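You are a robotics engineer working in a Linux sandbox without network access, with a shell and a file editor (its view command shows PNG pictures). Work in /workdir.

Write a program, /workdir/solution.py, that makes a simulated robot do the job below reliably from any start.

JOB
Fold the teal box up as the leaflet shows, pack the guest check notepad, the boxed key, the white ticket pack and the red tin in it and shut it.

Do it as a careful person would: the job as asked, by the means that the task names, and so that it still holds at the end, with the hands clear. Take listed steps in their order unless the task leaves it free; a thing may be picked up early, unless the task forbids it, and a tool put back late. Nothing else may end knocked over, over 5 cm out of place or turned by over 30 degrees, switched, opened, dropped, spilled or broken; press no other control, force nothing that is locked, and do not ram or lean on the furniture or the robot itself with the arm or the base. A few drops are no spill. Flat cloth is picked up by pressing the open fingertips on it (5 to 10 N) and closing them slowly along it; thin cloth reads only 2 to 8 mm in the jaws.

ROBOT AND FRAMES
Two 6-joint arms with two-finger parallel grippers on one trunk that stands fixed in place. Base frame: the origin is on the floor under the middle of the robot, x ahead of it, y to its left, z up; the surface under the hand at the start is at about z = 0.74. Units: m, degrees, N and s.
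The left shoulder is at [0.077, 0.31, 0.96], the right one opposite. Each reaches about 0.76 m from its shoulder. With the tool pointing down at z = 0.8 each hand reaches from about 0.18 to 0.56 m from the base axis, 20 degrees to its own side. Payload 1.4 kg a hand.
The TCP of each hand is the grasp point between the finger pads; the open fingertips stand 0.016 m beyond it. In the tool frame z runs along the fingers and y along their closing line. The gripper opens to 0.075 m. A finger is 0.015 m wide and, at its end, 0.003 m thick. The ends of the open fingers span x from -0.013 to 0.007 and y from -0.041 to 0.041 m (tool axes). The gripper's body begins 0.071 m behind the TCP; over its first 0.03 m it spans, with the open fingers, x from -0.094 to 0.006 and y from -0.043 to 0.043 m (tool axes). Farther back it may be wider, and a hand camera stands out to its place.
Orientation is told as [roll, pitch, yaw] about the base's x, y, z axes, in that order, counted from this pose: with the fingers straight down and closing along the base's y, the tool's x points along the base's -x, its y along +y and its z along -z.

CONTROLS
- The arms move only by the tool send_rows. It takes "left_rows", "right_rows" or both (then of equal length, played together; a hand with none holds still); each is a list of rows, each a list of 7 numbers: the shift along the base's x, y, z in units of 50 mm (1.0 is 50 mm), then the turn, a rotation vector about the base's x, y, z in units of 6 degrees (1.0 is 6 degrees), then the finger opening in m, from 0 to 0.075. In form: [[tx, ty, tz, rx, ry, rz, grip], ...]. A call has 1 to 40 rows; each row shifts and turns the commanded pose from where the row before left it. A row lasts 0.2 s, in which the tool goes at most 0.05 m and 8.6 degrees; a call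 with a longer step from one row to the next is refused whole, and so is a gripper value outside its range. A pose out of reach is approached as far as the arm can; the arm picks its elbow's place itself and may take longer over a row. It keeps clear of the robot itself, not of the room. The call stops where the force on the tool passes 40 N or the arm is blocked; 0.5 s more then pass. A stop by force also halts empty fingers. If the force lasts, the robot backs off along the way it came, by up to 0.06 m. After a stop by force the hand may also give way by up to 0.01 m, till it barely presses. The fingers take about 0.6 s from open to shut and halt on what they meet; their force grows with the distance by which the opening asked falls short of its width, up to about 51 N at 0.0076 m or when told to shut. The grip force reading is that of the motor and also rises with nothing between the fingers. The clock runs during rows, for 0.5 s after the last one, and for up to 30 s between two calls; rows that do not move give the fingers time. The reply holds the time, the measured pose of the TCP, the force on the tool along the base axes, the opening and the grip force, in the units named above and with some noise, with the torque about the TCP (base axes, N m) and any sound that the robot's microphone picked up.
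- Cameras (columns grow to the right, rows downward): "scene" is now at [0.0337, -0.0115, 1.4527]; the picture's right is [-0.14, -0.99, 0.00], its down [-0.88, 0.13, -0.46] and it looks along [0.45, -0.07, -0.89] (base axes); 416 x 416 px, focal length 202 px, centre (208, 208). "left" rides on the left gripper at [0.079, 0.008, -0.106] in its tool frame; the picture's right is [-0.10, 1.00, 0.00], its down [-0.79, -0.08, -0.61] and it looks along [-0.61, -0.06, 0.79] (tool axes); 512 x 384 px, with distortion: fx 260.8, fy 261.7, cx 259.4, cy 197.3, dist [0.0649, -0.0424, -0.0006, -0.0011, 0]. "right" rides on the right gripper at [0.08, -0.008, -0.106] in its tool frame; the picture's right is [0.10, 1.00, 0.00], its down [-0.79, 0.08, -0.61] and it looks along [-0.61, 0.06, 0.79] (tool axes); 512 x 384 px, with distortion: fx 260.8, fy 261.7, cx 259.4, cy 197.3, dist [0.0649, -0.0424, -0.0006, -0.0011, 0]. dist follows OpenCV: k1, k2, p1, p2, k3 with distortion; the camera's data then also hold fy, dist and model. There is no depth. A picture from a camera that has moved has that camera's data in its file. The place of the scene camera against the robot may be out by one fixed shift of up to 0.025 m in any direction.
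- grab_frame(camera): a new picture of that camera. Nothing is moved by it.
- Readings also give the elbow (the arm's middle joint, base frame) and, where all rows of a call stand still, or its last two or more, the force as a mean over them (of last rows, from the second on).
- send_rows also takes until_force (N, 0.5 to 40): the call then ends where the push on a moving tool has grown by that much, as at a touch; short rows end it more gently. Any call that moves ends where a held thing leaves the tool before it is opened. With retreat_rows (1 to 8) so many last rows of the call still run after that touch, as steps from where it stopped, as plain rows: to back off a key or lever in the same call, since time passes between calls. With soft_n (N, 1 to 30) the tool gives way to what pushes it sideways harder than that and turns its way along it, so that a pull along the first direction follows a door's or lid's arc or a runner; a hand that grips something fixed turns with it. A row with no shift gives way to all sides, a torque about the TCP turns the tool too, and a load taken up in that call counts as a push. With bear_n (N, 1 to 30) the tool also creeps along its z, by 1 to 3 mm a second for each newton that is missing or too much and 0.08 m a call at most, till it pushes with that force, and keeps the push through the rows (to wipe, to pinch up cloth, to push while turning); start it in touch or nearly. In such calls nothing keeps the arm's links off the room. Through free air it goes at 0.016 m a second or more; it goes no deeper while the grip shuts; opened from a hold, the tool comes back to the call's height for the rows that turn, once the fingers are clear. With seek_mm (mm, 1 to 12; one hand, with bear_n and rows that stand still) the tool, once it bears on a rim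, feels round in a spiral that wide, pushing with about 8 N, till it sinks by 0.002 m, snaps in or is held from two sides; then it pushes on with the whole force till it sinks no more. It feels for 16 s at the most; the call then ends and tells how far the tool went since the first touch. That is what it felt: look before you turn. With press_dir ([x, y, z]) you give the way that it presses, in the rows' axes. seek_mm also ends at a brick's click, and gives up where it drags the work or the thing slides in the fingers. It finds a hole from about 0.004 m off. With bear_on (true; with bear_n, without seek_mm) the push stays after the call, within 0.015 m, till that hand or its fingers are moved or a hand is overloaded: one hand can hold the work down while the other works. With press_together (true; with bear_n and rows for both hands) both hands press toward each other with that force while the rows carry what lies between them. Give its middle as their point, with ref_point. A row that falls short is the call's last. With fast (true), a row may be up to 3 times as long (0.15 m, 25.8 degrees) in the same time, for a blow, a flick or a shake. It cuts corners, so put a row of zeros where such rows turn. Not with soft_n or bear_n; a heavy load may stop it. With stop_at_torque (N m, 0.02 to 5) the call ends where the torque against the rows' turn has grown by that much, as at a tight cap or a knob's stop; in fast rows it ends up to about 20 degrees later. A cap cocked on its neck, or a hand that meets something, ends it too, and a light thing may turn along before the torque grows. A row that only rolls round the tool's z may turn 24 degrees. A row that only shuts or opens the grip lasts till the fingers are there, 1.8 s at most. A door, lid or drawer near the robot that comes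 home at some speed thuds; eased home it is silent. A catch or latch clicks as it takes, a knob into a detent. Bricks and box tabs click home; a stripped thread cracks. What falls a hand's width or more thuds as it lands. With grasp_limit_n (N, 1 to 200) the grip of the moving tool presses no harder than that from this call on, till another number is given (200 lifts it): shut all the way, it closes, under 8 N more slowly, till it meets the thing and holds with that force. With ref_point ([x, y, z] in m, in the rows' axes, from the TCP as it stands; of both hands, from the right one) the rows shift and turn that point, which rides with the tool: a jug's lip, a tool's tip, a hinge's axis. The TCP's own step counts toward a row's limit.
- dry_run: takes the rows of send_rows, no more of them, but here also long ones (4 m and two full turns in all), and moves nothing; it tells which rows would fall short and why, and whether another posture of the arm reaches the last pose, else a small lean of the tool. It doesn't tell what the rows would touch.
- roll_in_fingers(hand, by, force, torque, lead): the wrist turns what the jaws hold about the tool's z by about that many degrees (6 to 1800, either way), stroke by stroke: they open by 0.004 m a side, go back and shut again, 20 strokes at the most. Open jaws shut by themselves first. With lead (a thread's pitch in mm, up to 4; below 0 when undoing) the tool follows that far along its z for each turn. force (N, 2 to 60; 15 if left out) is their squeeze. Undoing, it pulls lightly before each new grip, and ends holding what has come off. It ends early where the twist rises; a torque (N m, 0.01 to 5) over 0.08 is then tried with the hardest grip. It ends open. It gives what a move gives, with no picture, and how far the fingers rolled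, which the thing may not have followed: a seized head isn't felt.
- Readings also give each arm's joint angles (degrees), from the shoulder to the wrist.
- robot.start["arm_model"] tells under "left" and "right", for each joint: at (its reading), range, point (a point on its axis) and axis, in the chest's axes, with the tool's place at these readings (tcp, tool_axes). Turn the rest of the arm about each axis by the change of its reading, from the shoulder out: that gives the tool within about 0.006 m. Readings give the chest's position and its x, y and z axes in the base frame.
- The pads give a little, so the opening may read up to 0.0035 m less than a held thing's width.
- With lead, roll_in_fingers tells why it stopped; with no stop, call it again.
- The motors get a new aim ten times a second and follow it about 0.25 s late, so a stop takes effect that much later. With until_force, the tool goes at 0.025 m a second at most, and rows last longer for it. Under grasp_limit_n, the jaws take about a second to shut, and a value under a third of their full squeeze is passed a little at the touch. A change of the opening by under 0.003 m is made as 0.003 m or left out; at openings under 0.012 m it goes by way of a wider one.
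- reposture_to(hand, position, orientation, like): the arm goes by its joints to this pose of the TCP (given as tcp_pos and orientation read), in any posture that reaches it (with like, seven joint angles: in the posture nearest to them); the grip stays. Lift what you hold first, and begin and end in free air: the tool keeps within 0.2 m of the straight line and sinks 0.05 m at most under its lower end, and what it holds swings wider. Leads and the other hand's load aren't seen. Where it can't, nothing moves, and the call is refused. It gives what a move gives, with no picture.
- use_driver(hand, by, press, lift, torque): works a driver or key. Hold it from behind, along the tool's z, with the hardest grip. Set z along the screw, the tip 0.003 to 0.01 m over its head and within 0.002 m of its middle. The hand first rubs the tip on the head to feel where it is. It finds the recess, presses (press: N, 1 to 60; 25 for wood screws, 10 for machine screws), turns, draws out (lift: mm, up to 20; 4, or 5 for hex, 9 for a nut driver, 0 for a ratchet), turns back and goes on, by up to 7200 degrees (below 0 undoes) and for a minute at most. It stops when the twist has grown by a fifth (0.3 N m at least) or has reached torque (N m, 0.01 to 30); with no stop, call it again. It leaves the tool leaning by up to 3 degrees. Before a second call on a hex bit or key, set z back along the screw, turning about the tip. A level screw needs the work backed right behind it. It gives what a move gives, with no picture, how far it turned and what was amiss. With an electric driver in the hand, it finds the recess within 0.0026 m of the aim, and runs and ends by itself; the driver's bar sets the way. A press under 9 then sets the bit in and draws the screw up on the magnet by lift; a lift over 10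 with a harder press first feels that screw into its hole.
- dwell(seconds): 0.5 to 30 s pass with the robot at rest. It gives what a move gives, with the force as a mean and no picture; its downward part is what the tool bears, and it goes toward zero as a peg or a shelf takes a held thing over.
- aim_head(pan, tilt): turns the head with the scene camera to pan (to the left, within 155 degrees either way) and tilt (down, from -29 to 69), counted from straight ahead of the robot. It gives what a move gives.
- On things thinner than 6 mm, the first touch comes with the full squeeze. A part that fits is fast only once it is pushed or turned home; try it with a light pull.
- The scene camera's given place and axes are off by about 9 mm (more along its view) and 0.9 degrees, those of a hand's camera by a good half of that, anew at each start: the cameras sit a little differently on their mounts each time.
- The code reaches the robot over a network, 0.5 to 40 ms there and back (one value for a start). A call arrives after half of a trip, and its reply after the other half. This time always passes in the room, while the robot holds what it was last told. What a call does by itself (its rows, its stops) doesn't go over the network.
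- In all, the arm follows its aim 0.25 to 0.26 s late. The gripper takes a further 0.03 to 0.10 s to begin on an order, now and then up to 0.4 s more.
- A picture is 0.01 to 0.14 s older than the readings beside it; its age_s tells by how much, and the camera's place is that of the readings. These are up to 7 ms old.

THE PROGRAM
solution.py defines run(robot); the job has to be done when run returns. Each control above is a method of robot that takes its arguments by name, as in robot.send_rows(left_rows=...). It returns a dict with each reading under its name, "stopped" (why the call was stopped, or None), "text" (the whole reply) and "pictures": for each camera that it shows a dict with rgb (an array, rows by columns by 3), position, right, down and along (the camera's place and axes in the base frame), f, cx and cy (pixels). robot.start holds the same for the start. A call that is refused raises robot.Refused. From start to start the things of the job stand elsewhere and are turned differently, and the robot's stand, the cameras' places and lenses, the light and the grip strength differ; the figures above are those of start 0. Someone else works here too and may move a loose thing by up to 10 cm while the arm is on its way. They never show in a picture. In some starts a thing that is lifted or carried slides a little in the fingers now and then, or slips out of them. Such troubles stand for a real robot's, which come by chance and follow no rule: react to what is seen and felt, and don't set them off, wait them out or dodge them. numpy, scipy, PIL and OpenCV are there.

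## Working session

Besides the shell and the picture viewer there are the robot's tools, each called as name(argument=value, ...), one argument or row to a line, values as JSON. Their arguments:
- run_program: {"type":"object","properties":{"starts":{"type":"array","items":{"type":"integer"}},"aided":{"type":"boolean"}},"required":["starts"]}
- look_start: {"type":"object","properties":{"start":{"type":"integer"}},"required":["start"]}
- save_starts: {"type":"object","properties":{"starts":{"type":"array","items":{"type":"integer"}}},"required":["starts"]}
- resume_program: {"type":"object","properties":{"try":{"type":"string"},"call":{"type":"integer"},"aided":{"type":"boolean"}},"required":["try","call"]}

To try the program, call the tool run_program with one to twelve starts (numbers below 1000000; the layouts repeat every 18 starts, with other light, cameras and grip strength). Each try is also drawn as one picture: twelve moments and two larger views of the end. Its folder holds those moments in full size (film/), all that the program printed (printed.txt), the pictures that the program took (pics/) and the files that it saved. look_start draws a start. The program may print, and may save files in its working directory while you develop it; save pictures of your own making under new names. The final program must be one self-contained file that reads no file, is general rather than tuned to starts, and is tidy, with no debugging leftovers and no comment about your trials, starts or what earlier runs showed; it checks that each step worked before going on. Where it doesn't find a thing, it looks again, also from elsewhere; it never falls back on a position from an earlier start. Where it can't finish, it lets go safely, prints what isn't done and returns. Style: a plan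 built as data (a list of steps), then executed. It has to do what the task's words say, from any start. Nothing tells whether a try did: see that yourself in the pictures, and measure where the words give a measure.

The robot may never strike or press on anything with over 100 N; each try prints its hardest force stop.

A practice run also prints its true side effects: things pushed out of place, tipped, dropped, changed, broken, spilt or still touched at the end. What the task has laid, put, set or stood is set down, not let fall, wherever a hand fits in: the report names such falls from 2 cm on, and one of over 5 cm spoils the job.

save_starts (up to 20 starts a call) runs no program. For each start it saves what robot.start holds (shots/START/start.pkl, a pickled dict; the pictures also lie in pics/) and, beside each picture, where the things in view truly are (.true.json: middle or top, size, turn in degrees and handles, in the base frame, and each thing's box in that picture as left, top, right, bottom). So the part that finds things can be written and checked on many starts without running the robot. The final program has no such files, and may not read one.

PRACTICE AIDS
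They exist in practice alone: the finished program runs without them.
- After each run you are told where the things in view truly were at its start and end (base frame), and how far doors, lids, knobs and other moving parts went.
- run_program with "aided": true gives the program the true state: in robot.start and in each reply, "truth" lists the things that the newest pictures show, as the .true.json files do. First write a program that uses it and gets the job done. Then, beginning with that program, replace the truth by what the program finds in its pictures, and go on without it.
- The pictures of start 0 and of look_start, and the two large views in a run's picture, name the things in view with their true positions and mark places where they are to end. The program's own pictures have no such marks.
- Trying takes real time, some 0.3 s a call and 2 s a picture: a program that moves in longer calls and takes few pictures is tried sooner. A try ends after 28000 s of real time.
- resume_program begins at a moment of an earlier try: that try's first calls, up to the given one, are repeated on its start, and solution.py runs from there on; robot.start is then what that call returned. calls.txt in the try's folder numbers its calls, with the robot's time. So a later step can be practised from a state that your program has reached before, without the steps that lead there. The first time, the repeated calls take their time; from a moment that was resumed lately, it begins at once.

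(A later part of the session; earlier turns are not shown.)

```bash
cd /workdir && ls && wc -l src/*.py && cat build.sh && cat src/ORDER && cat runs/048_start0/printed.txt | cut -c1-220 | head -150
```

```text
__pycache__
build.sh
pics
runs
shots
solution.py
src
start0
tmp
   65 src/body.py
   79 src/box.py
  104 src/calib.py
   65 src/cam.py
  124 src/dev.py
  112 src/dev_old.py
   27 src/e1.py
   25 src/e10.py
   16 src/e11.py
   61 src/e12.py
   35 src/e13.py
   33 src/e14.py
   49 src/e15.py
   46 src/e16.py
   98 src/e17.py
   56 src/e18.py
   34 src/e2.py
   42 src/e3.py
   36 src/e4.py
   53 src/e5.py
   43 src/e6.py
    9 src/e7.py
   26 src/e8.py
   11 src/e9.py
  131 src/fit.py
  322 src/job.py
  113 src/kin.py
  113 src/rig.py
 1928 total
#!/bin/bash
# build.sh EXPERIMENT [RUN CALL]
cd /workdir/src; cat $(cat ORDER) dev.py $1 > ../solution.py
python3 - "$2" "$3" >> ../solution.py <<'P'
import sys,pickle,glob,base64
if sys.argv[1]:
    n=int(sys.argv[2]);r=pickle.load(open(glob.glob(f'/workdir/runs/{sys.argv[1]}*/log.pkl')[0],'rb'))[n-1]
    if 'after' in r: a=r['after']
    else:
        s=dict(r['state']);a=dict(offsets=r['offsets'],mounts=r['mounts'],aim=r['aim'],grip=s.pop('grip'),true=s.pop('true'),job=dict(s,box=('BOX',*s['box'])))
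    print('\n\nRESUME =',repr(base64.b64encode(pickle.dumps(dict(a,n=n))).decode()))
else: print('\n\nRESUME = None')
P
python3 -m py_compile ../solution.py
kin.py body.py cam.py box.py fit.py rig.py calib.py job.py
guest check notepad relay (np.float64(11.247171751770857), 0.0) 14
  at [ 3. -1. -1.] [-2.6  0.5 -0.3]
  gap 0.0536
  down [-0.  1.  0.] [-0.1  0.2 -0.9]
  off by [-3.  3.  0.  0. -0. -0.]
guest check notepad direct (np.float64(2.5204286485602974), 0.0) right
  at [ 2. -3. 18.] [ 0.2 -1.4  6. ]
  gap 0.0
  down [-1.  1.  1.] [ 0.  -0.8  0.7]
  off by [-130. -389.   -2.   -0.   -0.  -23.]
red tin relay (np.float64(7.34373705215401), 0.0) 14
  at [-2. -0.  3.] [-0.2  0.2 -0.3]
  gap 0.0387
  down [ 0.  2. 17.] [-0.5  1.1  6.6]
  off by [ 1.  7. 11.  0. -0. -1.]
red tin direct (np.float64(10.203664322881437), 2.0) right
  at [ 0. -3.  3.] [-0.2  0.1  0.9]
  gap 0.0418
  down [-1. -0.  7.] [-1.7  0.1  5.7]
  off by [-1. -2.  0.  0. -0. -3.]
white ticket pack relay (np.float64(7.263905605769258), 10.8) 14
  at [ 5. -1. 10.] [0.1 0.1 0.6]
  gap 0.0313
  down [ 3.  2. 22.] [-3.1  1.7  6.9]
  off by [  1.  20.   7.  -0.  -0. -32.]
white ticket pack direct (np.float64(9.023565894286548), 2.0) right
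  at [ 0. -3. 12.] [-0.8  0.   6.5]
  gap 0.031
  down [0. 0. 1.] [ 0.6 -0.7  0.3]
  off by [  4.   1. -16.  -0.  -0.   2.]
  see #485 [ 0.422 -0.385] 23.8 share 0.68 err [1 0 0 0] side+:94/89
  choose lid 19.4 {'hand': 'right', 'along': 0, 'slant': 15, 'flip': -1}
   #488 front push 0 [-333   92 -260  110] lean 14.2 gap 75.0 0.1 F [ 0 -2  1] 0.0  [0.419, -0.383]
   #490 front push 1 [-273  131 -200  149] lean 14.1 gap 75.0 0.4 F [0 0 0] 0.0 back:48 [0.421, -0.388]
   #492 front push 2 [-211  161 -139  180] lean 14.5 gap 75.0 0.1 F [ 0 -1 -1] 0.0 back:66 lid:3 back ear+:88 [0.422, -0.388]
   #494 front push 3 [-139  163  -65  175] lean 9.1 gap 75.0 0.1 F [-1  1  0] -0.0 back:88 lid:6 back ear+:90 [0.422, -0.388]
   #496 front push 4 [-89 140 -14 138] lean -1.4 gap 75.0 0.1 F [1 2 0] 0.0 back:90 lid:33 back ear+:90 [0.422, -0.389]
   #498 front push 5 [-65 119   8 102] lean -13.1 gap 75.0 0.1 F [-4 -3  0] 0.0 back:90 lid:51 back ear+:90 [0.422, -0.389]
   #500 front push 6 [-57 108  13  81] lean -21.2 gap 75.0 0.2 F [-2  0  0] -0.0 back:90 lid:60 back ear+:90 [0.422, -0.389]
  see #501 [ 0.428 -0.384] 22.5 share 0.35 err [7 5 0 0] back:86/90 lid:68/60 back ear+:85/90
   #503 front tuck 68 [-50 101 -17  89] lean -19.9 gap 35.0 0.0 F [2 1 1] 0.0 lid:65 flap:126 [0.426, -0.399]
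   #505 front tuck 74 [-46  94 -15  79] lean -25.4 gap 35.0 1.0 F [-1  0  0] -0.1 back:88 lid:72 flap:126 [0.426, -0.399]
   #507 front tuck 78 [-45  85 -14  71] lean -23.2 gap 34.4 1.1 F [-3 -2  1] 0.1 back:88 lid:77 flap:128 [0.426, -0.399]
   #509 front upright [-53 100 -16  98] lean -3.3 gap 36.9 14.0 F [ 1 -1  8] 0.8 back:86 lid:69 flap:125 [0.426, -0.399]
   #511 front narrow [-78 101 -46 101] lean -0.2 gap 31.6 51.6 F [-1 -1 16] 1.4 back:88 lid:91 flap:148 [0.422, -0.389]
   #513 front press 0 [-65  91 -33  87] lean -7.7 gap 31.6 51.1 F [ 0 -2 18] 1.6 back:88 lid:91 flap:149 [0.424, -0.393]
   #515 front press 5 [-65  90 -34  86] lean -8.0 gap 31.6 50.9 F [ 1 -2 21] 1.8 back:88 lid:91 flap:149 [0.424, -0.393]
   #517 front press 15 [-66  86 -35  81] lean -9.2 gap 31.6 51.1 F [ 5 -2 31] 2.3 back:88 lid:91 flap:149 [0.424, -0.393]
   #520 front off [-35 138 -15 137] lean -1.6 gap 19.8 0.5 F [-1  0  0] 0.1 back:83 lid:56 flap:114 [0.432, -0.414]
  see #523 [ 0.44  -0.421] 26.5 share 0.35 err [ 4 -6  0  2] back:91/83 lid:89/56 flap:93/102
```

```bash
cd /workdir && cat src/kin.py src/body.py src/cam.py src/box.py
```

```text
import functools
import itertools

import numpy as np
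import cv2
from scipy import ndimage
from scipy.optimize import least_squares
from scipy.spatial import ConvexHull
from scipy.spatial.transform import Rotation as Rot

HANDS = ('left', 'right')
SIDE = {'left': 1.0, 'right': -1.0}
DOWN = np.diag([-1.0, 1.0, -1.0])
EX, EY, EZ = np.eye(3)


def unit(v):
    v = np.asarray(v, float)
    return v / np.linalg.norm(v)


def rot(axis, deg):
    return Rot.from_rotvec(unit(axis) * np.radians(deg)).as_matrix()


def frame(R=None, p=(0, 0, 0)):
    T = np.eye(4)
    if R is not None:
        T[:3, :3] = R
    T[:3, 3] = p
    return T


def inv(T):
    return frame(T[:3, :3].T, -T[:3, :3].T @ T[:3, 3])


def apply(T, pts):
    return np.asarray(pts, float) @ T[:3, :3].T + T[:3, 3]


def about(axis, point, deg):
    R = rot(axis, deg)
    return frame(R, np.asarray(point) - R @ point)


def shifted(T, d):
    return frame(T[:3, :3], T[:3, 3] + d)


def turn_between(A, B):
    return np.degrees(Rot.from_matrix(B[:3, :3] @ A[:3, :3].T).as_rotvec())


def blend(A, B, s):
    R = Rot.from_rotvec(np.radians(turn_between(A, B)) * s).as_matrix() @ A[:3, :3]
    return frame(R, A[:3, 3] + s * (B[:3, 3] - A[:3, 3]))


def axes(z, x):
    """Tool axes with the fingers along z and the camera side toward x."""
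    z = unit(z)
    x = unit(np.asarray(x, float) - z * np.dot(x, z))
    return np.column_stack([x, np.cross(z, x), z])


# Arm geometry with the joints, counted from the elbow-square posture, at zero.
UPPER, FORE, WRIST, TCP_FROM_WRIST = 0.264, np.array([0.245, 0.06]), 0.074, np.array([0.044, 0, 0.1663])
Q_ZERO = np.array([0, 0, 90, 90, 90, 0.0])
Q_RANGE = np.array([[-148, 173], [-88, 118], [22, 175], [-88, 88], [2, 178], [-118, 118.0]])


def joint_lines(hand):
    s = SIDE[hand]
    points = np.array([[.06, .3 * s, .92], [.08, .3 * s, .96], [.08, .3 * s, 1.224],
                       [.325, .3 * s, 1.284], [.325, .3 * s, 1.21], [.325, .3 * s, 1.21]])
    return points, np.array([-s * EZ, EY, EY, EY, s * EX, s * EZ])


def link_frames(hand, q):
    T, out = np.eye(4), []
    for p, a, d in zip(*joint_lines(hand), np.asarray(q) - Q_ZERO):
        T = T @ about(a, p, d)
        out.append(T)
    return out


def forward(hand, q):
    return link_frames(hand, q)[-1] @ frame(DOWN, [.281, .3 * SIDE[hand], 1.0437])


def inverse(hand, T):
    """Joint angles for a tool pose and their least distance from a limit, in degrees."""
    s = SIDE[hand]
    w = T[:3, 3] - T[:3, :3] @ TCP_FROM_WRIST - [.06, .3 * s, .96]
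    pan = np.arctan2(w[1], w[0])
    M = rot(EZ, -np.degrees(pan)) @ T[:3, :3] @ DOWN
    pitch, roll, spin = np.arctan2(M[0, 2], M[2, 2]), -np.arcsin(np.clip(M[1, 2], -1, 1)), np.arctan2(M[1, 0], M[1, 1])
    r = np.hypot(w[0], w[1]) - 0.02 + WRIST * np.sin(pitch)
    z = w[2] + WRIST * np.cos(pitch)
    d, fore = np.hypot(r, z), np.hypot(*FORE)
    over = max(d - (UPPER + fore), 0)
    c1 = np.clip((UPPER ** 2 + d * d - fore ** 2) / (2 * UPPER * d), -1, 1)
    c2 = np.clip((d * d - UPPER ** 2 - fore ** 2) / (2 * UPPER * fore), -1, 1)
    a2 = np.arctan2(r, z) - np.arccos(c1)
    a3 = np.arccos(c2) - np.arctan2(*FORE)
    q = np.degrees([-s * pan, a2, a3, pitch - a2 - a3, s * roll, s * spin]) + Q_ZERO
    margin = min((q - Q_RANGE[:, 0]).min(), (Q_RANGE[:, 1] - q).min())
    return q, margin - 1000 * over


def yaw_of(T):
    return np.degrees(np.arctan2(T[1, 0], T[0, 0]))


OPEN, TIP = 0.075, 0.016
SLOPE = np.array([-.026, 0, -.010])
STIFFNESS = np.array([80, 80, 80, 10, 10, 10.0])


def tip_pose(R, point, y=0.0):
    """The tool pose that has the end of the fingers, y off their middle, at a point."""
    return frame(R, np.asarray(point) - R @ np.array([0, y, TIP]))


def loaded(hand, T, force, spot=(0, 0, TIP)):
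    """The pose to ask for so that the soft arm, standing at T, presses there with a spot of its hand."""
    q, point = inverse(hand, T)[0], apply(T, spot)
    torques = [np.dot(F[:3, :3] @ axis, np.cross(point - apply(F, hub), force))
               for F, hub, axis in zip(link_frames(hand, q), *joint_lines(hand))]
    give = np.degrees(torques / STIFFNESS)
    return forward(hand, q + give / max(1, abs(give).max() / 11)) @ inv(forward(hand, q)) @ T


def joint_room(hand, T):
    """By about how many degrees a pose keeps within the arm's limits and off the robot's own trunk."""
    q, margin = inverse(hand, T)
    camera = apply(T, [.085, 0, -.115])[:2] - [.06, .3 * SIDE[hand]]
    return min(margin, 77 - q[0], 300 * (np.linalg.norm(camera) - .115))


def block(xs, ys, zs):
    return np.array([[x, y, z] for x in xs for y in ys for z in zs])


def hand_parts(gap):
    """Corners of the convex parts of a hand, in its tool frame."""
    slices = [(.016, -.005, .003), (0, -.016, .0045), (-.025, -.041, .012), (-.05, -.062, .026), (-.069, -.062, .026)]
    fingers = [np.vstack([block((x, .007), (s * gap / 2, s * (gap / 2 + thick)), (z,)) for z, x, thick in pair])
               for s in (-1, 1) for pair in zip(slices, slices[1:])]
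    return fingers + [block((-.094, .007), (-.045, .045), (-.069, -.10)), block((-.08, -.008), (-.036, .036), (-.10, -.2)),
                      block((-.01, .075), (-.012, .012), (-.11, -.135)), block((.062, .102), (-.03, .03), (-.095, -.135))]


def arm_parts(hand, q, gap):
    """Corners of the convex parts of a whole arm, in the base frame."""
    links, (points, _) = link_frames(hand, q), joint_lines(hand)
    shoulder, elbow, wrist, _, hub = (apply(links[j], points[j]) for j in (1, 2, 3, 4, 5))
    motor = apply(links[3], points[4] + [.07, 0, 0])
    ball = np.vstack([np.eye(3), -np.eye(3), block((-.6, .6), (-.6, .6), (-.6, .6))])
    rods = [np.vstack([a + ball * r, b + ball * r])
            for a, b, r in ((shoulder, elbow, .055), (elbow, wrist, .06), (wrist, hub, .05), (hub, motor, .045))]
    return [apply(forward(hand, q), part) for part in hand_parts(gap)] + rods


HAND_CORNERS = np.vstack(hand_parts(OPEN))


@functools.lru_cache(None)
def hand_faces(gap):
    return [ConvexHull(part).equations for part in hand_parts(gap)]


def hand_clearance(T, gap, points):
    """About how far the hand keeps from a cloud of points."""
    P = apply(inv(T), points)
    P = P[np.linalg.norm(P - [0, 0, -.09], axis=1) < .17]
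    return min((P @ E[:, :3].T + E[:, 3]).max(1).min() for E in hand_faces(round(gap, 3))) if len(P) else .03


TABLE = 0.74


class View:
    """A picture with its lens, the place of its camera and the pixels that the arms leave free."""

    def __init__(self, pic):
        self.rgb = np.ascontiguousarray(pic['rgb'])
        self.f = np.array([pic['f'], pic.get('fy') or pic['f']], float)
        self.c = np.array([pic['cx'], pic['cy']], float) - 0.5
        self.dist = np.zeros(5) if pic.get('dist') is None else np.array(pic['dist'], float)
        R = np.column_stack([pic['right'], pic['down'], pic['along']])
        self.T = frame(Rot.from_matrix(R).as_matrix(), pic['position'])
        self.free = np.zeros(self.rgb.shape[:2], np.uint8)
        self.free[2:-2, 2:-2] = 1
        self.smooth = cv2.GaussianBlur(self.rgb.astype(np.float32), (0, 0), 0.7)
        r, g, b = np.moveaxis(self.smooth, 2, 0)
        self.teal = (g + b - 2 * r) / (r + g + b + 20)
        self.light = np.log(g + 10)

    def pixels(self, P):
        """Pixels of points given in the camera's own axes."""
        z = np.maximum(P[..., 2], 1e-3)
        x, y = np.clip(P[..., 0] / z, -30, 30), np.clip(P[..., 1] / z, -30, 30)
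        k1, k2, p1, p2, k3 = self.dist
        r2 = np.minimum(x * x + y * y, 2.0)
        g = 1 + r2 * (k1 + r2 * (k2 + r2 * k3))
        u = np.stack([x * g + 2 * p1 * x * y + p2 * (r2 + 2 * x * x), y * g + p1 * (r2 + 2 * y * y) + 2 * p2 * x * y], -1)
        return np.where(P[..., 2:] > 1e-3, u * self.f + self.c, -1e4)

    def project(self, pts):
        return self.pixels(apply(inv(self.T), pts))

    def rays(self, uv):
        K = np.array([[self.f[0], 0, self.c[0]], [0, self.f[1], self.c[1]], [0, 0, 1]])
        xy = cv2.undistortPoints(np.asarray(uv, float).reshape(-1, 1, 2), K, self.dist).reshape(-1, 2)
        return np.column_stack([xy, np.ones(len(xy))]) @ self.T[:3, :3].T

    def on_plane(self, uv, z):
        d = self.rays(uv)
        return self.T[:3, 3] + d * ((z - self.T[2, 3]) / d[:, 2:])

    def hide(self, parts, margin):
        """Marks the pixels that convex bodies cover as not free."""
        for part in parts:
            P = apply(inv(self.T), part)
            near, far = P[P[:, 2] <= .02], P[P[:, 2] > .02]
            if len(far):
                cuts = [a + (b - a) * (.02 - a[2]) / (b[2] - a[2]) for a in near for b in far]
                hull = cv2.convexHull(self.pixels(np.vstack([far, *cuts])).astype(np.int32))
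                cv2.fillConvexPoly(self.free, hull, 0)
                cv2.polylines(self.free, [hull], True, 0, 2 * margin)


def sample(image, uv):
    uv = uv.astype(np.float32)
    return cv2.remap(image, uv[..., 0], uv[..., 1], cv2.INTER_LINEAR)


def grid(T, xs, ys):
    """Points of a frame's plane: rows along its x, columns along its y."""
    X, Y = np.meshgrid(xs, ys, indexing='ij')
    return apply(T, np.stack([X, Y, 0 * X], -1))


# The box, in its own frame: origin under the middle of the floor panel, y toward the lid, z up.
CARD = 0.002
HX, HY, WALL = 0.101, 0.0745, 0.055
EAR_Y, EAR_END = 0.0722, 0.1313
LID_Y, LID_END, LID_X = 0.1297, 0.2716, 0.0973
TOP_Y, INNER_Y, INNER_END = -0.1296, -0.134, -0.1873
WING_X, FLAP_END = 0.1455, 0.3195


def _panels():
    """name: (parent, point on the crease, axis of the crease, outline as it lies flat)."""
    def strip(x0, y0, x1, y1):
        return [(-x0, y0), (x0, y0), (x1, y1), (-x1, y1)]
    P = {'floor': (None, (0, 0), EZ, strip(HX, -HY, HX, HY)),
         'front': ('floor', (0, -HY), -EX, strip(HX, -HY, HX, TOP_Y)),
         'top': ('front', (0, TOP_Y), -EX, strip(.099, TOP_Y, .099, INNER_Y)),
         'inner': ('top', (0, INNER_Y), -EX, strip(.0985, INNER_Y, .0955, INNER_END)),
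         'back': ('floor', (0, HY), EX, strip(HX, HY, HX, LID_Y)),
         'lid': ('back', (0, LID_Y), EX, strip(LID_X, LID_Y, LID_X, LID_END)),
         'flap': ('lid', (0, LID_END), EX, strip(.094, LID_END, .081, FLAP_END))}
    wing = [(LID_X, .1335), (.1135, .1405), (.126, .1535), (.137, .170), (WING_X, .189), (WING_X, .2487), (LID_X, .2675)]
    ear = [(.1035, EAR_Y), (.1545, EAR_Y), (.1545, .113), (.144, EAR_END), (.1035, EAR_END)]
    for s, n in ((-1, '-'), (1, '+')):
        P['side' + n] = ('floor', (s * HX, 0), -s * EY, [(s * HX, -EAR_Y), (s * .156, -EAR_Y), (s * .156, EAR_Y), (s * HX, EAR_Y)])
        P['wing' + n] = ('lid', (s * LID_X, 0), -s * EY, [(s * x, y) for x, y in wing])
        for t, e in ((-1, 'front ear'), (1, 'back ear')):
            P[e + n] = ('side' + n, (0, t * EAR_Y), t * EX, [(s * x, t * y) for x, y in ear])
    return {name: (parent, np.array([*point, CARD / 2]), axis, np.array(outline))
            for name, (parent, point, axis, outline) in P.items()}


PANELS = _panels()
NAMES = list(PANELS)


def carried_by(name):
    """The creases between a panel and the floor."""
    return [] if name == 'floor' else [name] + carried_by(PANELS[name][0])


def depth_inside(outline, xy):
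    """How far points lie inside a convex outline; below zero outside it."""
    along = np.roll(outline, -1, 0) - outline
    inward = np.column_stack([-along[:, 1], along[:, 0]]) / np.linalg.norm(along, axis=1)[:, None]
    inward *= np.sign(np.dot(outline.mean(0) - outline[0], inward[0]))
    return (xy @ inward.T - (outline * inward).sum(1)).min(-1)


class Box:
    """Where the box lies and how far each of its creases is bent."""

    def __init__(self, T, angles=None):
        self.T = T
        self.angles = dict.fromkeys(NAMES[1:], 0.0) if angles is None else dict(angles)
        self.frames = {'floor': T}
        for name, (parent, point, axis, _) in list(PANELS.items())[1:]:
            self.frames[name] = self.frames[parent] @ about(axis, point, self.angles[name])

    def bent(self, angles):
        return Box(self.T, {**self.angles, **angles})

    def at(self, T):
        return Box(T, self.angles)

    def corners(self, name):
        outline = PANELS[name][3]
        return apply(self.frames[name], np.column_stack([outline, np.full(len(outline), CARD / 2)]))

    def hides(self, eye, pts, slack=0.004):
        """Which points have card between them and the eye."""
        hidden = np.zeros(len(pts), bool)
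        far = np.linalg.norm(pts - eye, axis=1)
        for name, F in self.frames.items():
            e, P = apply(inv(F), eye), apply(inv(F), pts)
            s = (CARD / 2 - e[2]) / (P[:, 2] - e[2] + 1e-12)
            hidden |= (s > 0) & ((1 - s) * far > slack) & (depth_inside(PANELS[name][3], e[:2] + s[:, None] * (P - e)[:, :2]) > 0)
        return hidden
```

```bash
cd /workdir && cat src/fit.py src/rig.py src/calib.py
```

```text
def _rim():
    """Points along the outlines of the panels: panel, place, outward normal, and whether it is a crease."""
    rows = []
    for k, (name, (_, _, _, outline)) in enumerate(PANELS.items()):
        for a, b in zip(outline, np.roll(outline, -1, 0)):
            count = int(np.linalg.norm(b - a) / .005)
            normal = unit([b[1] - a[1], a[0] - b[0]])
            normal *= np.sign(np.dot(a - outline.mean(0), normal))
            for p in a + np.outer((np.arange(count) + .5) / max(count, 1), b - a):
                beyond = [n for n in NAMES if depth_inside(PANELS[n][3], p + normal * .0005) > 0]
                if not beyond or beyond[0] == PANELS[name][0]:
                    rows.append((k, [*p, 0], [*normal, 0], bool(beyond)))
    return [np.array(column) for column in zip(*rows)]


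RIM_PANEL, RIM_POINT, RIM_NORMAL, RIM_CREASE = _rim()
RIM_MOVED = np.array([[n in carried_by(name) for n in NAMES[1:]] for name in NAMES])[RIM_PANEL]


def rim_in_view(view, box):
    """The rim points that the picture should show: number, place, pixel, outward direction in the picture."""
    F = np.array([box.frames[n] for n in NAMES])[RIM_PANEL]
    eye, up = view.T[:3, 3], F[:, :3, 2]
    face = np.sign(((eye - F[:, :3, 3]) * up).sum(1))[:, None]
    P = np.einsum('nij,nj->ni', F[:, :3, :3], RIM_POINT) + F[:, :3, 3] + up * (1 + face) * CARD / 2
    N = np.einsum('nij,nj->ni', F[:, :3, :3], RIM_NORMAL)
    uv = view.project(P)
    level = np.array([0] + [abs(box.angles[n]) < 12 for n in NAMES[1:]], bool)[RIM_PANEL]
    k = np.flatnonzero((sample(view.free, uv[None])[0] > 0) & (~RIM_CREASE | (level & (face[:, 0] > 0))))
    k = k[~box.hides(eye, P[k])]
    P, N, up, face, uv = P[k], N[k], up[k], face[k], uv[k]
    along = view.project(P + .001 * np.cross(N, up)) - uv
    out = np.column_stack([-along[:, 1], along[:, 0]]) / (np.linalg.norm(along, axis=1)[:, None] + 1e-9)
    cut_shows = ((eye - P) * N).sum(1)[:, None] > 0
    out *= np.sign(((view.project(P + .001 * (N - .5 * cut_shows * face * up)) - uv) * out).sum(1))[:, None]
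    return k, P, uv, out


def profiles(image, uv, out, steps):
    """The picture along short lines across an edge, averaged a little along it."""
    S = uv[:, None] + out[:, None] * steps[:, None]
    along = np.column_stack([-out[:, 1], out[:, 0]])[:, None]
    return np.mean([sample(image, S + k * along).astype(np.float32) for k in (-1.2, 0, 1.2)], 0)


def peaks(response, steps, reach):
    """For each line the offset of its best peak near the middle, and the peak's height."""
    inner = response[:, 1:-1]
    is_peak = (inner >= response[:, :-2]) & (inner >= response[:, 2:]) & (abs(steps[1:-1]) <= reach)
    j = (np.minimum(inner, 4) * is_peak * np.exp(-(steps[1:-1] / reach) ** 2)).argmax(1) + 1
    n = np.arange(len(j))
    a, b, c = response[n, j - 1], response[n, j], response[n, j + 1]
    return steps[j] + .5 * np.clip(.5 * (a - c) / (a - 2 * b + c - 1e-9), -.5, .5), b * is_peak[n, j - 1]


def rim_offsets(view, k, uv, out, reach):
    """By how many pixels the picture's edges lie outside the model's, and which were found."""
    steps = np.arange(-reach - 4, reach + 4.1, .5)
    teal, light, free = (profiles(image, uv, out, steps) for image in (view.teal, view.light, view.free))
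    cut = -ndimage.gaussian_filter1d(teal, 2, order=1) / .012 * (ndimage.maximum_filter1d(teal, 11) > .22)
    crease = ndimage.gaussian_filter1d(light, 2.5, order=2) / .0012 * (ndimage.minimum_filter1d(teal, 13) > .15)
    response = np.where(RIM_CREASE[k, None], crease * (reach <= 5), cut) * (ndimage.minimum_filter1d(free, 7) > .9)
    offset, height = peaks(response, steps, reach)
    return offset, height > 1


def twist(x):
    return frame(Rot.from_rotvec(x[3:6]).as_matrix(), x[:3])


def untwist(T):
    return np.r_[T[:3, 3], Rot.from_matrix(T[:3, :3]).as_rotvec()]


def rim_slopes(view, box, k, P, uv, out):
    """How the rim points move across their edges with the box's pose and with each crease."""
    G = np.stack([((view.project(P + 1e-4 * e) - uv) * out).sum(1) / 1e-4 for e in np.eye(3)], 1)
    R = box.T[:3, :3]
    bends = [(np.cross(box.frames[n][:3, :3] @ PANELS[n][2], P - apply(box.frames[n], PANELS[n][1])) * G).sum(1) for n in NAMES[1:]]
    return np.hstack([G @ R, np.cross(P - box.T[:3, 3], G) @ R, np.column_stack(bends) * RIM_MOVED[k]])


def fit_box(views, start, pose_sigma, angle_sigma, reaches):
    """Draws the model onto the edges in the pictures. Gives it, the share of its rim that was met, and the information."""
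    sigma = np.r_[pose_sigma[:3], np.radians(pose_sigma[3:]), np.radians([angle_sigma.get(n, .01) for n in NAMES[1:]])]
    x, box, share, info = np.zeros(len(sigma)), start, 0.0, np.zeros((len(sigma),) * 2)
    for reach in reaches:
        slopes, offsets, expected = [], [], 0
        for view in views:
            k, P, uv, out = rim_in_view(view, box)
            if len(k) > 3:
                offset, found = rim_offsets(view, k, uv, out, reach)
                slopes.append(rim_slopes(view, box, k, P, uv, out)[found])
                offsets.append(offset[found])
                expected += np.sum(~RIM_CREASE[k] | found)
        if not slopes:
            return start, 0.0, 0 * info
        J, r, step = np.vstack(slopes), np.concatenate(offsets), 0 * x
        for scale in np.maximum(reach * np.array([.5, .3, .2, .15]), .5):
            weight = 1 / (scale ** 2 + (r - J @ step) ** 2) ** 2 * scale ** 2 / 4
            info = J.T @ (J * weight[:, None])
            step = np.linalg.solve(info + np.diag(sigma ** -2), J.T @ (weight * r) - x / sigma ** 2)
        x += step
        box = Box(start.T @ twist(x), {n: start.angles[n] + d for n, d in zip(NAMES[1:], np.degrees(x[6:]))})
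        share = np.sum(abs(r - J @ step) < 1.2) / max(expected, 40)
    return box, share, info


def place_by_outline(view, box, turns, span, cell=0.004):
    """Lays the box's outline over the teal patch in the picture, as both fall on the table."""
    n, m = int((span + .42) / cell), int(.42 / cell)
    middle, eye = np.array([*box.T[:2, 3], TABLE + CARD]), view.T[:3, 3]
    steps = np.arange(-n, n + 1) * cell
    uv = view.project(grid(frame(None, middle), steps, steps))
    votes = np.clip((sample(view.teal, uv) - .2) * 10, -1, 1) * sample(view.free, uv)
    best = (-np.inf, box)
    for turn in turns:
        turned = box.at(about(EZ, middle, turn) @ box.T)
        shape = np.zeros((2 * m + 1,) * 2, np.uint8)
        for name in NAMES:
            P = turned.corners(name) - eye
            P = eye + P * (middle[2] - eye[2]) / np.minimum(P[:, 2:], -.02) - middle
            cv2.fillConvexPoly(shape, np.round((P[:, 1::-1] / cell + m) * 8).astype(np.int32), 1, shift=3)
        match = cv2.matchTemplate(votes.astype(np.float32), shape.astype(np.float32), cv2.TM_CCORR)
        i, j = np.unravel_index(match.argmax(), match.shape)
        score = match[i, j] * cell ** 2
        if score > best[0]:
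            best = (score, box.at(shifted(turned.T, np.array([i + m - n, j + m - n, 0]) * cell)))
    return best[1], best[0]


class Failed(Exception):
    """A step that did not come off."""


class Rig:
    """The two arms and the cameras. Its poses are real ones: the motors' readings put right by the calibration."""

    def __init__(self, robot):
        self.robot = robot
        self.reply = robot.start
        self.offsets = {h: np.zeros(6) for h in HANDS}
        self.mounts = {camera: np.eye(4) for camera in (*HANDS, 'scene')}
        self.aim = {h: self.read_pose(h) for h in HANDS}
        self.grip = {h: float(np.clip(self.gap(h), 0, OPEN)) for h in HANDS}

    def call(self, control, **arguments):
        try:
            self.reply = {**self.reply, 'stopped': None, **getattr(self.robot, control)(**arguments)}
        except self.robot.Refused as refusal:
            raise Failed(f'{control} was refused: {refusal}') from None
        return self.reply

    def gap(self, hand):
        return self.reply[hand + '_finger_gap']

    def force(self, hand):
        return np.array(self.reply[hand + '_contact_force'])

    def torque(self, hand):
        return np.array(self.reply[hand + '_wrist_torque'])

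    def read_pose(self, hand):
        R = Rot.from_euler('xyz', self.reply[hand + '_orientation'], degrees=True).as_matrix()
        return frame(R @ DOWN, self.reply[hand + '_tcp_pos'])

    def to_real(self, hand, T):
        return forward(hand, inverse(hand, T)[0] + self.offsets[hand])

    def to_motor(self, hand, T):
        """The pose to ask the motors for, held within their range."""
        return forward(hand, np.clip(inverse(hand, T)[0] - self.offsets[hand], *(Q_RANGE + (.5, -.5)).T))

    def pose(self, hand):
        return self.to_real(hand, self.read_pose(hand))

    def target(self, hand):
        return self.to_real(hand, self.aim[hand])

    def joints(self, hand):
        return inverse(hand, self.pose(hand))[0]

    def move(self, paths, grip=None, step=0.04, turn=7.0, rest=0, **options):
        """Takes the hands through lists of poses, in step with each other. Tells whether they got to the end.

        A hand's grip is one opening, or one for each of its poses."""
        paths = {**{h: [] for h in grip or {}}, **paths}
        count = max(max(map(len, paths.values())), 1)
        legs = {h: [self.aim[h]] + [self.to_motor(h, T) for T in path] for h, path in paths.items()}
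        legs = {h: way + way[-1:] * (count + 1 - len(way)) for h, way in legs.items()}
        grips = {h: np.broadcast_to({**self.grip, **(grip or {})}[h], count) for h in paths}
        rows = {h: [] for h in paths}
        for i in range(count):
            pieces = max(max(np.linalg.norm(way[i + 1][:3, 3] - way[i][:3, 3]) / step,
                             np.linalg.norm(turn_between(way[i], way[i + 1])) / turn, 1) for way in legs.values())
            pieces = int(np.ceil(pieces - 1e-6))
            for h, way in legs.items():
                row = np.r_[(way[i + 1][:3, 3] - way[i][:3, 3]) / .05, turn_between(way[i], way[i + 1]) / 6] / pieces
                rows[h] += [[*row.tolist(), float(grips[h][i])]] * pieces
        for h in paths:
            self.grip[h] = float(grips[h][-1])
            rows[h] += [[0.0] * 6 + [self.grip[h]]] * rest
        for first in range(0, max(map(len, rows.values())), 40):
            reply = self.call('send_rows', **{h + '_rows': r[first:first + 40] for h, r in rows.items()}, **options)
            if reply['stopped'] or 'out of reach' in reply['text']:
                self.aim.update({h: self.read_pose(h) for h in (HANDS if reply['stopped'] else paths)})
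                return False
        self.aim.update({h: way[-1] for h, way in legs.items()})
        return True

    def route(self, hand, T, height):
        """A way through free air: straight up to a height, over by the joints, straight down."""
        up, down = ([shifted(end, EZ * rise) for rise in np.linspace(0, most, int(np.ceil(most / .045)) + 1)]
                    for end in (self.target(hand), T) for most in [max(height - end[2, 3], 0)])
        a, b = (np.clip(inverse(hand, way[-1])[0], *Q_RANGE.T) for way in (up, down))
        count = int(max(np.abs(b - a).max() / 7, np.linalg.norm(down[-1][:3, 3] - up[-1][:3, 3]) / .035)) + 1
        over = [forward(hand, a + (b - a) * s) for s in np.linspace(0, 1, count + 1)[1:-1]]
        return up[1:] + [shifted(P, EZ * max(height - P[2, 3], 0)) for P in over] + down[::-1]

    def travel(self, targets, height=TABLE + .13, **options):
        if not self.move({h: self.route(h, T, height) for h, T in targets.items()}, step=.048, turn=8.4, **options):
            raise Failed(f"an arm was stopped on its way: {self.reply['stopped'] or 'out of reach'}")

    def park_pose(self, hand):
        return frame(rot(EZ, 30 * SIDE[hand]) @ DOWN, [.24, .45 * SIDE[hand], 1.0])

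    def park(self, *hands):
        self.travel({h: self.park_pose(h) for h in hands})

    def look(self, camera):
        view = View(self.call('grab_frame', camera=camera)['pictures'][camera])
        view.camera, view.told = camera, view.T
        view.tool = self.read_pose(camera) if camera in HANDS else None
        view.T = self.camera_pose(view)
        for hand in HANDS:
            view.hide(arm_parts(hand, self.joints(hand), self.gap(hand)), 4 if camera == 'scene' else 7)
        return view

    def camera_pose(self, view):
        if view.tool is None:
            return view.told @ self.mounts['scene']
        return self.to_real(view.camera, view.tool) @ inv(view.tool) @ view.told @ self.mounts[view.camera]


# Leans of the hand (outward, sideways, about itself) from which it looks at the flat box to learn its own errors.
SURVEY = {'right': [(0, 0, 0), (-22, 0, -85), (10, 35, -30), (-25, -30, 25), (28, -20, 70), (0, 10, 100), (-12, -40, -50)],
          'left': [(0, 0, 0), (-15, 10, 60), (25, 30, 20), (5, -30, -25), (35, -10, -45), (10, 0, -85), (-10, 20, -20)]}


def leaning(hand, point, outward, sideways, spin):
    """Tool axes for a hand near a point, counted from the plane of its arm."""
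    pan = np.degrees(np.arctan2(point[1] - .3 * SIDE[hand], point[0] - .06))
    return rot(EZ, pan) @ rot(EY, -outward) @ rot(EX, sideways) @ rot(EZ, spin) @ DOWN


def survey_pose(hand, box, lean, lens):
    """A pose with that lean from which the hand's camera sees much of the box's outline, widely spread."""
    rim = apply(box.T, RIM_POINT[~RIM_CREASE])
    mount = inv(lens.tool) @ lens.told
    options = []
    for point in block(np.arange(.24, .56, .04), np.arange(-.5, .25, .05), (TABLE + .13, TABLE + .19)):
        T = frame(leaning(hand, point, *lean), point)
        if joint_room(hand, T) > 8 and apply(T, HAND_CORNERS)[:, 0].max() < rim[:, 0].max():
            P = apply(inv(T @ mount), rim)
            uv = lens.pixels(P)
            seen = sample(lens.free, uv[None])[0] > 0
            if seen.sum() > 30:
                options.append((np.sum(seen / np.linalg.norm(P, axis=1)) * np.linalg.det(np.cov(uv[seen].T)) ** .5, T))
    return max(options, key=lambda option: option[0])[1] if options else None


def finger_ends(hand):
    """The points of the open fingers that the hand's camera sees as their ends."""
    return block((.0035,), np.array([-1, 1]) * (OPEN / 2 + .0021) - .001 * SIDE[hand], (.014,))


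def finger_pixels(views):
    """The ends of what stays dark in all of a hand's pictures."""
    view, pixels = views[0], []
    light = np.percentile([v.smooth[..., 1] for v in views], 60, axis=0)
    for u, v in np.round(view.pixels(apply(inv(view.told) @ view.tool, finger_ends(view.camera)))).astype(int):
        patch = cv2.resize(light[v - 35:v + 35, u - 30:u + 30], None, fx=4, fy=4, interpolation=cv2.INTER_CUBIC)
        labels, _ = ndimage.label(patch < np.mean(np.percentile(patch, (3, 60))))
        rows, columns = np.nonzero(labels == np.bincount(labels[-1], minlength=2)[1:].argmax() + 1)
        end = rows < rows.min() + 20
        pixels.append([u - 30 + (columns[end].mean() - 1.5) / 4, v - 35 + (rows[end].mean() - 1.5) / 4])
    return np.array(pixels)


def sighting(view, box, turns, span):
    """The flat box as one picture has it: its pose in the camera's axes and a weight, or None."""
    rough, _ = place_by_outline(view, box, turns, span)
    reaches = (6, 4, 3, 3, 2, 2) if view.camera == 'scene' else (20, 14, 10, 7, 5, 4, 3, 3)
    found, share, info = fit_box([view], rough, (.03, .03, .03, 4, 4, 5), {}, reaches)
    if share < .55:
        return None
    unexplained = np.diag(np.r_[[.001] * 3, [.0035] * 3] ** 2)
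    spread = np.linalg.inv(info[:6, :6] + np.eye(6)) + unexplained
    return view, inv(view.T) @ found.T, np.linalg.cholesky(np.linalg.inv(spread)).T


def solve_calibration(rig, sightings, fingers, box):
    """Sets the joint offsets and camera mounts that make all sightings agree, and gives the box's place."""
    sigma = np.r_[[1.2, 1.2, 1.2, 3, 3, 3] * 2, [.005, .005, .007, .007, .007, .007] * 2,
                  [.02, .02, .02, .012, .012, .012], .2, .2, 30, .002]
    start = frame(rot(EZ, yaw_of(box.T)), [*box.T[:2, 3], TABLE])

    def adopt(u):
        p = u * sigma
        rig.offsets = {'left': p[:6], 'right': p[6:12]}
        rig.mounts = {'left': twist(p[12:18]), 'right': twist(p[18:24]), 'scene': twist(p[24:30])}
        return start @ frame(rot(EZ, p[32]), [p[30], p[31], p[33]])

    def misfit(u):
        T = adopt(u)
        errors = [W @ untwist(inv(rig.camera_pose(view) @ seen) @ T) for view, seen, W in sightings]
        errors += [(view.pixels(apply(inv(view.told @ rig.mounts[view.camera]) @ view.tool, finger_ends(view.camera))) - uv).ravel()
                   for view, uv in fingers]
        return np.concatenate([e / (1 + e @ e / 40) ** .25 for e in errors] + [u])

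    return box.at(adopt(least_squares(misfit, np.zeros(len(sigma)), ftol=1e-4).x))


def calibrate(rig):
    """Finds the flat box and uses it as the target that shows the errors of the arms and cameras."""
    rig.travel({h: rig.park_pose(h) for h in HANDS}, grip=dict.fromkeys(HANDS, OPEN))
    rig.call('aim_head', pan=-10, tilt=60)
    first = sighting(rig.look('scene'), Box(frame(None, [.42, -.15, TABLE])), range(0, 360, 4), .35)
    if first is None:
        raise Failed('the flat box was not found')
    sightings, fingers = [first], []
    box = Box(first[0].T @ first[1])
    for hand in ('right', 'left'):
        views = [rig.look(hand)]
        for lean in SURVEY[hand]:
            T = survey_pose(hand, box, lean, views[0])
            if T is not None:
                rig.travel({hand: T}, rest=2)
                views.append(rig.look(hand))
                seen = sighting(views[-1], box, range(-12, 13, 3), .06)
                if seen is not None:
                    sightings.append(seen)
                    box = solve_calibration(rig, sightings, fingers, box)
        fingers.append((views[0], finger_pixels(views)))
        rig.park(hand)
    return solve_calibration(rig, sightings, fingers, box)
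```

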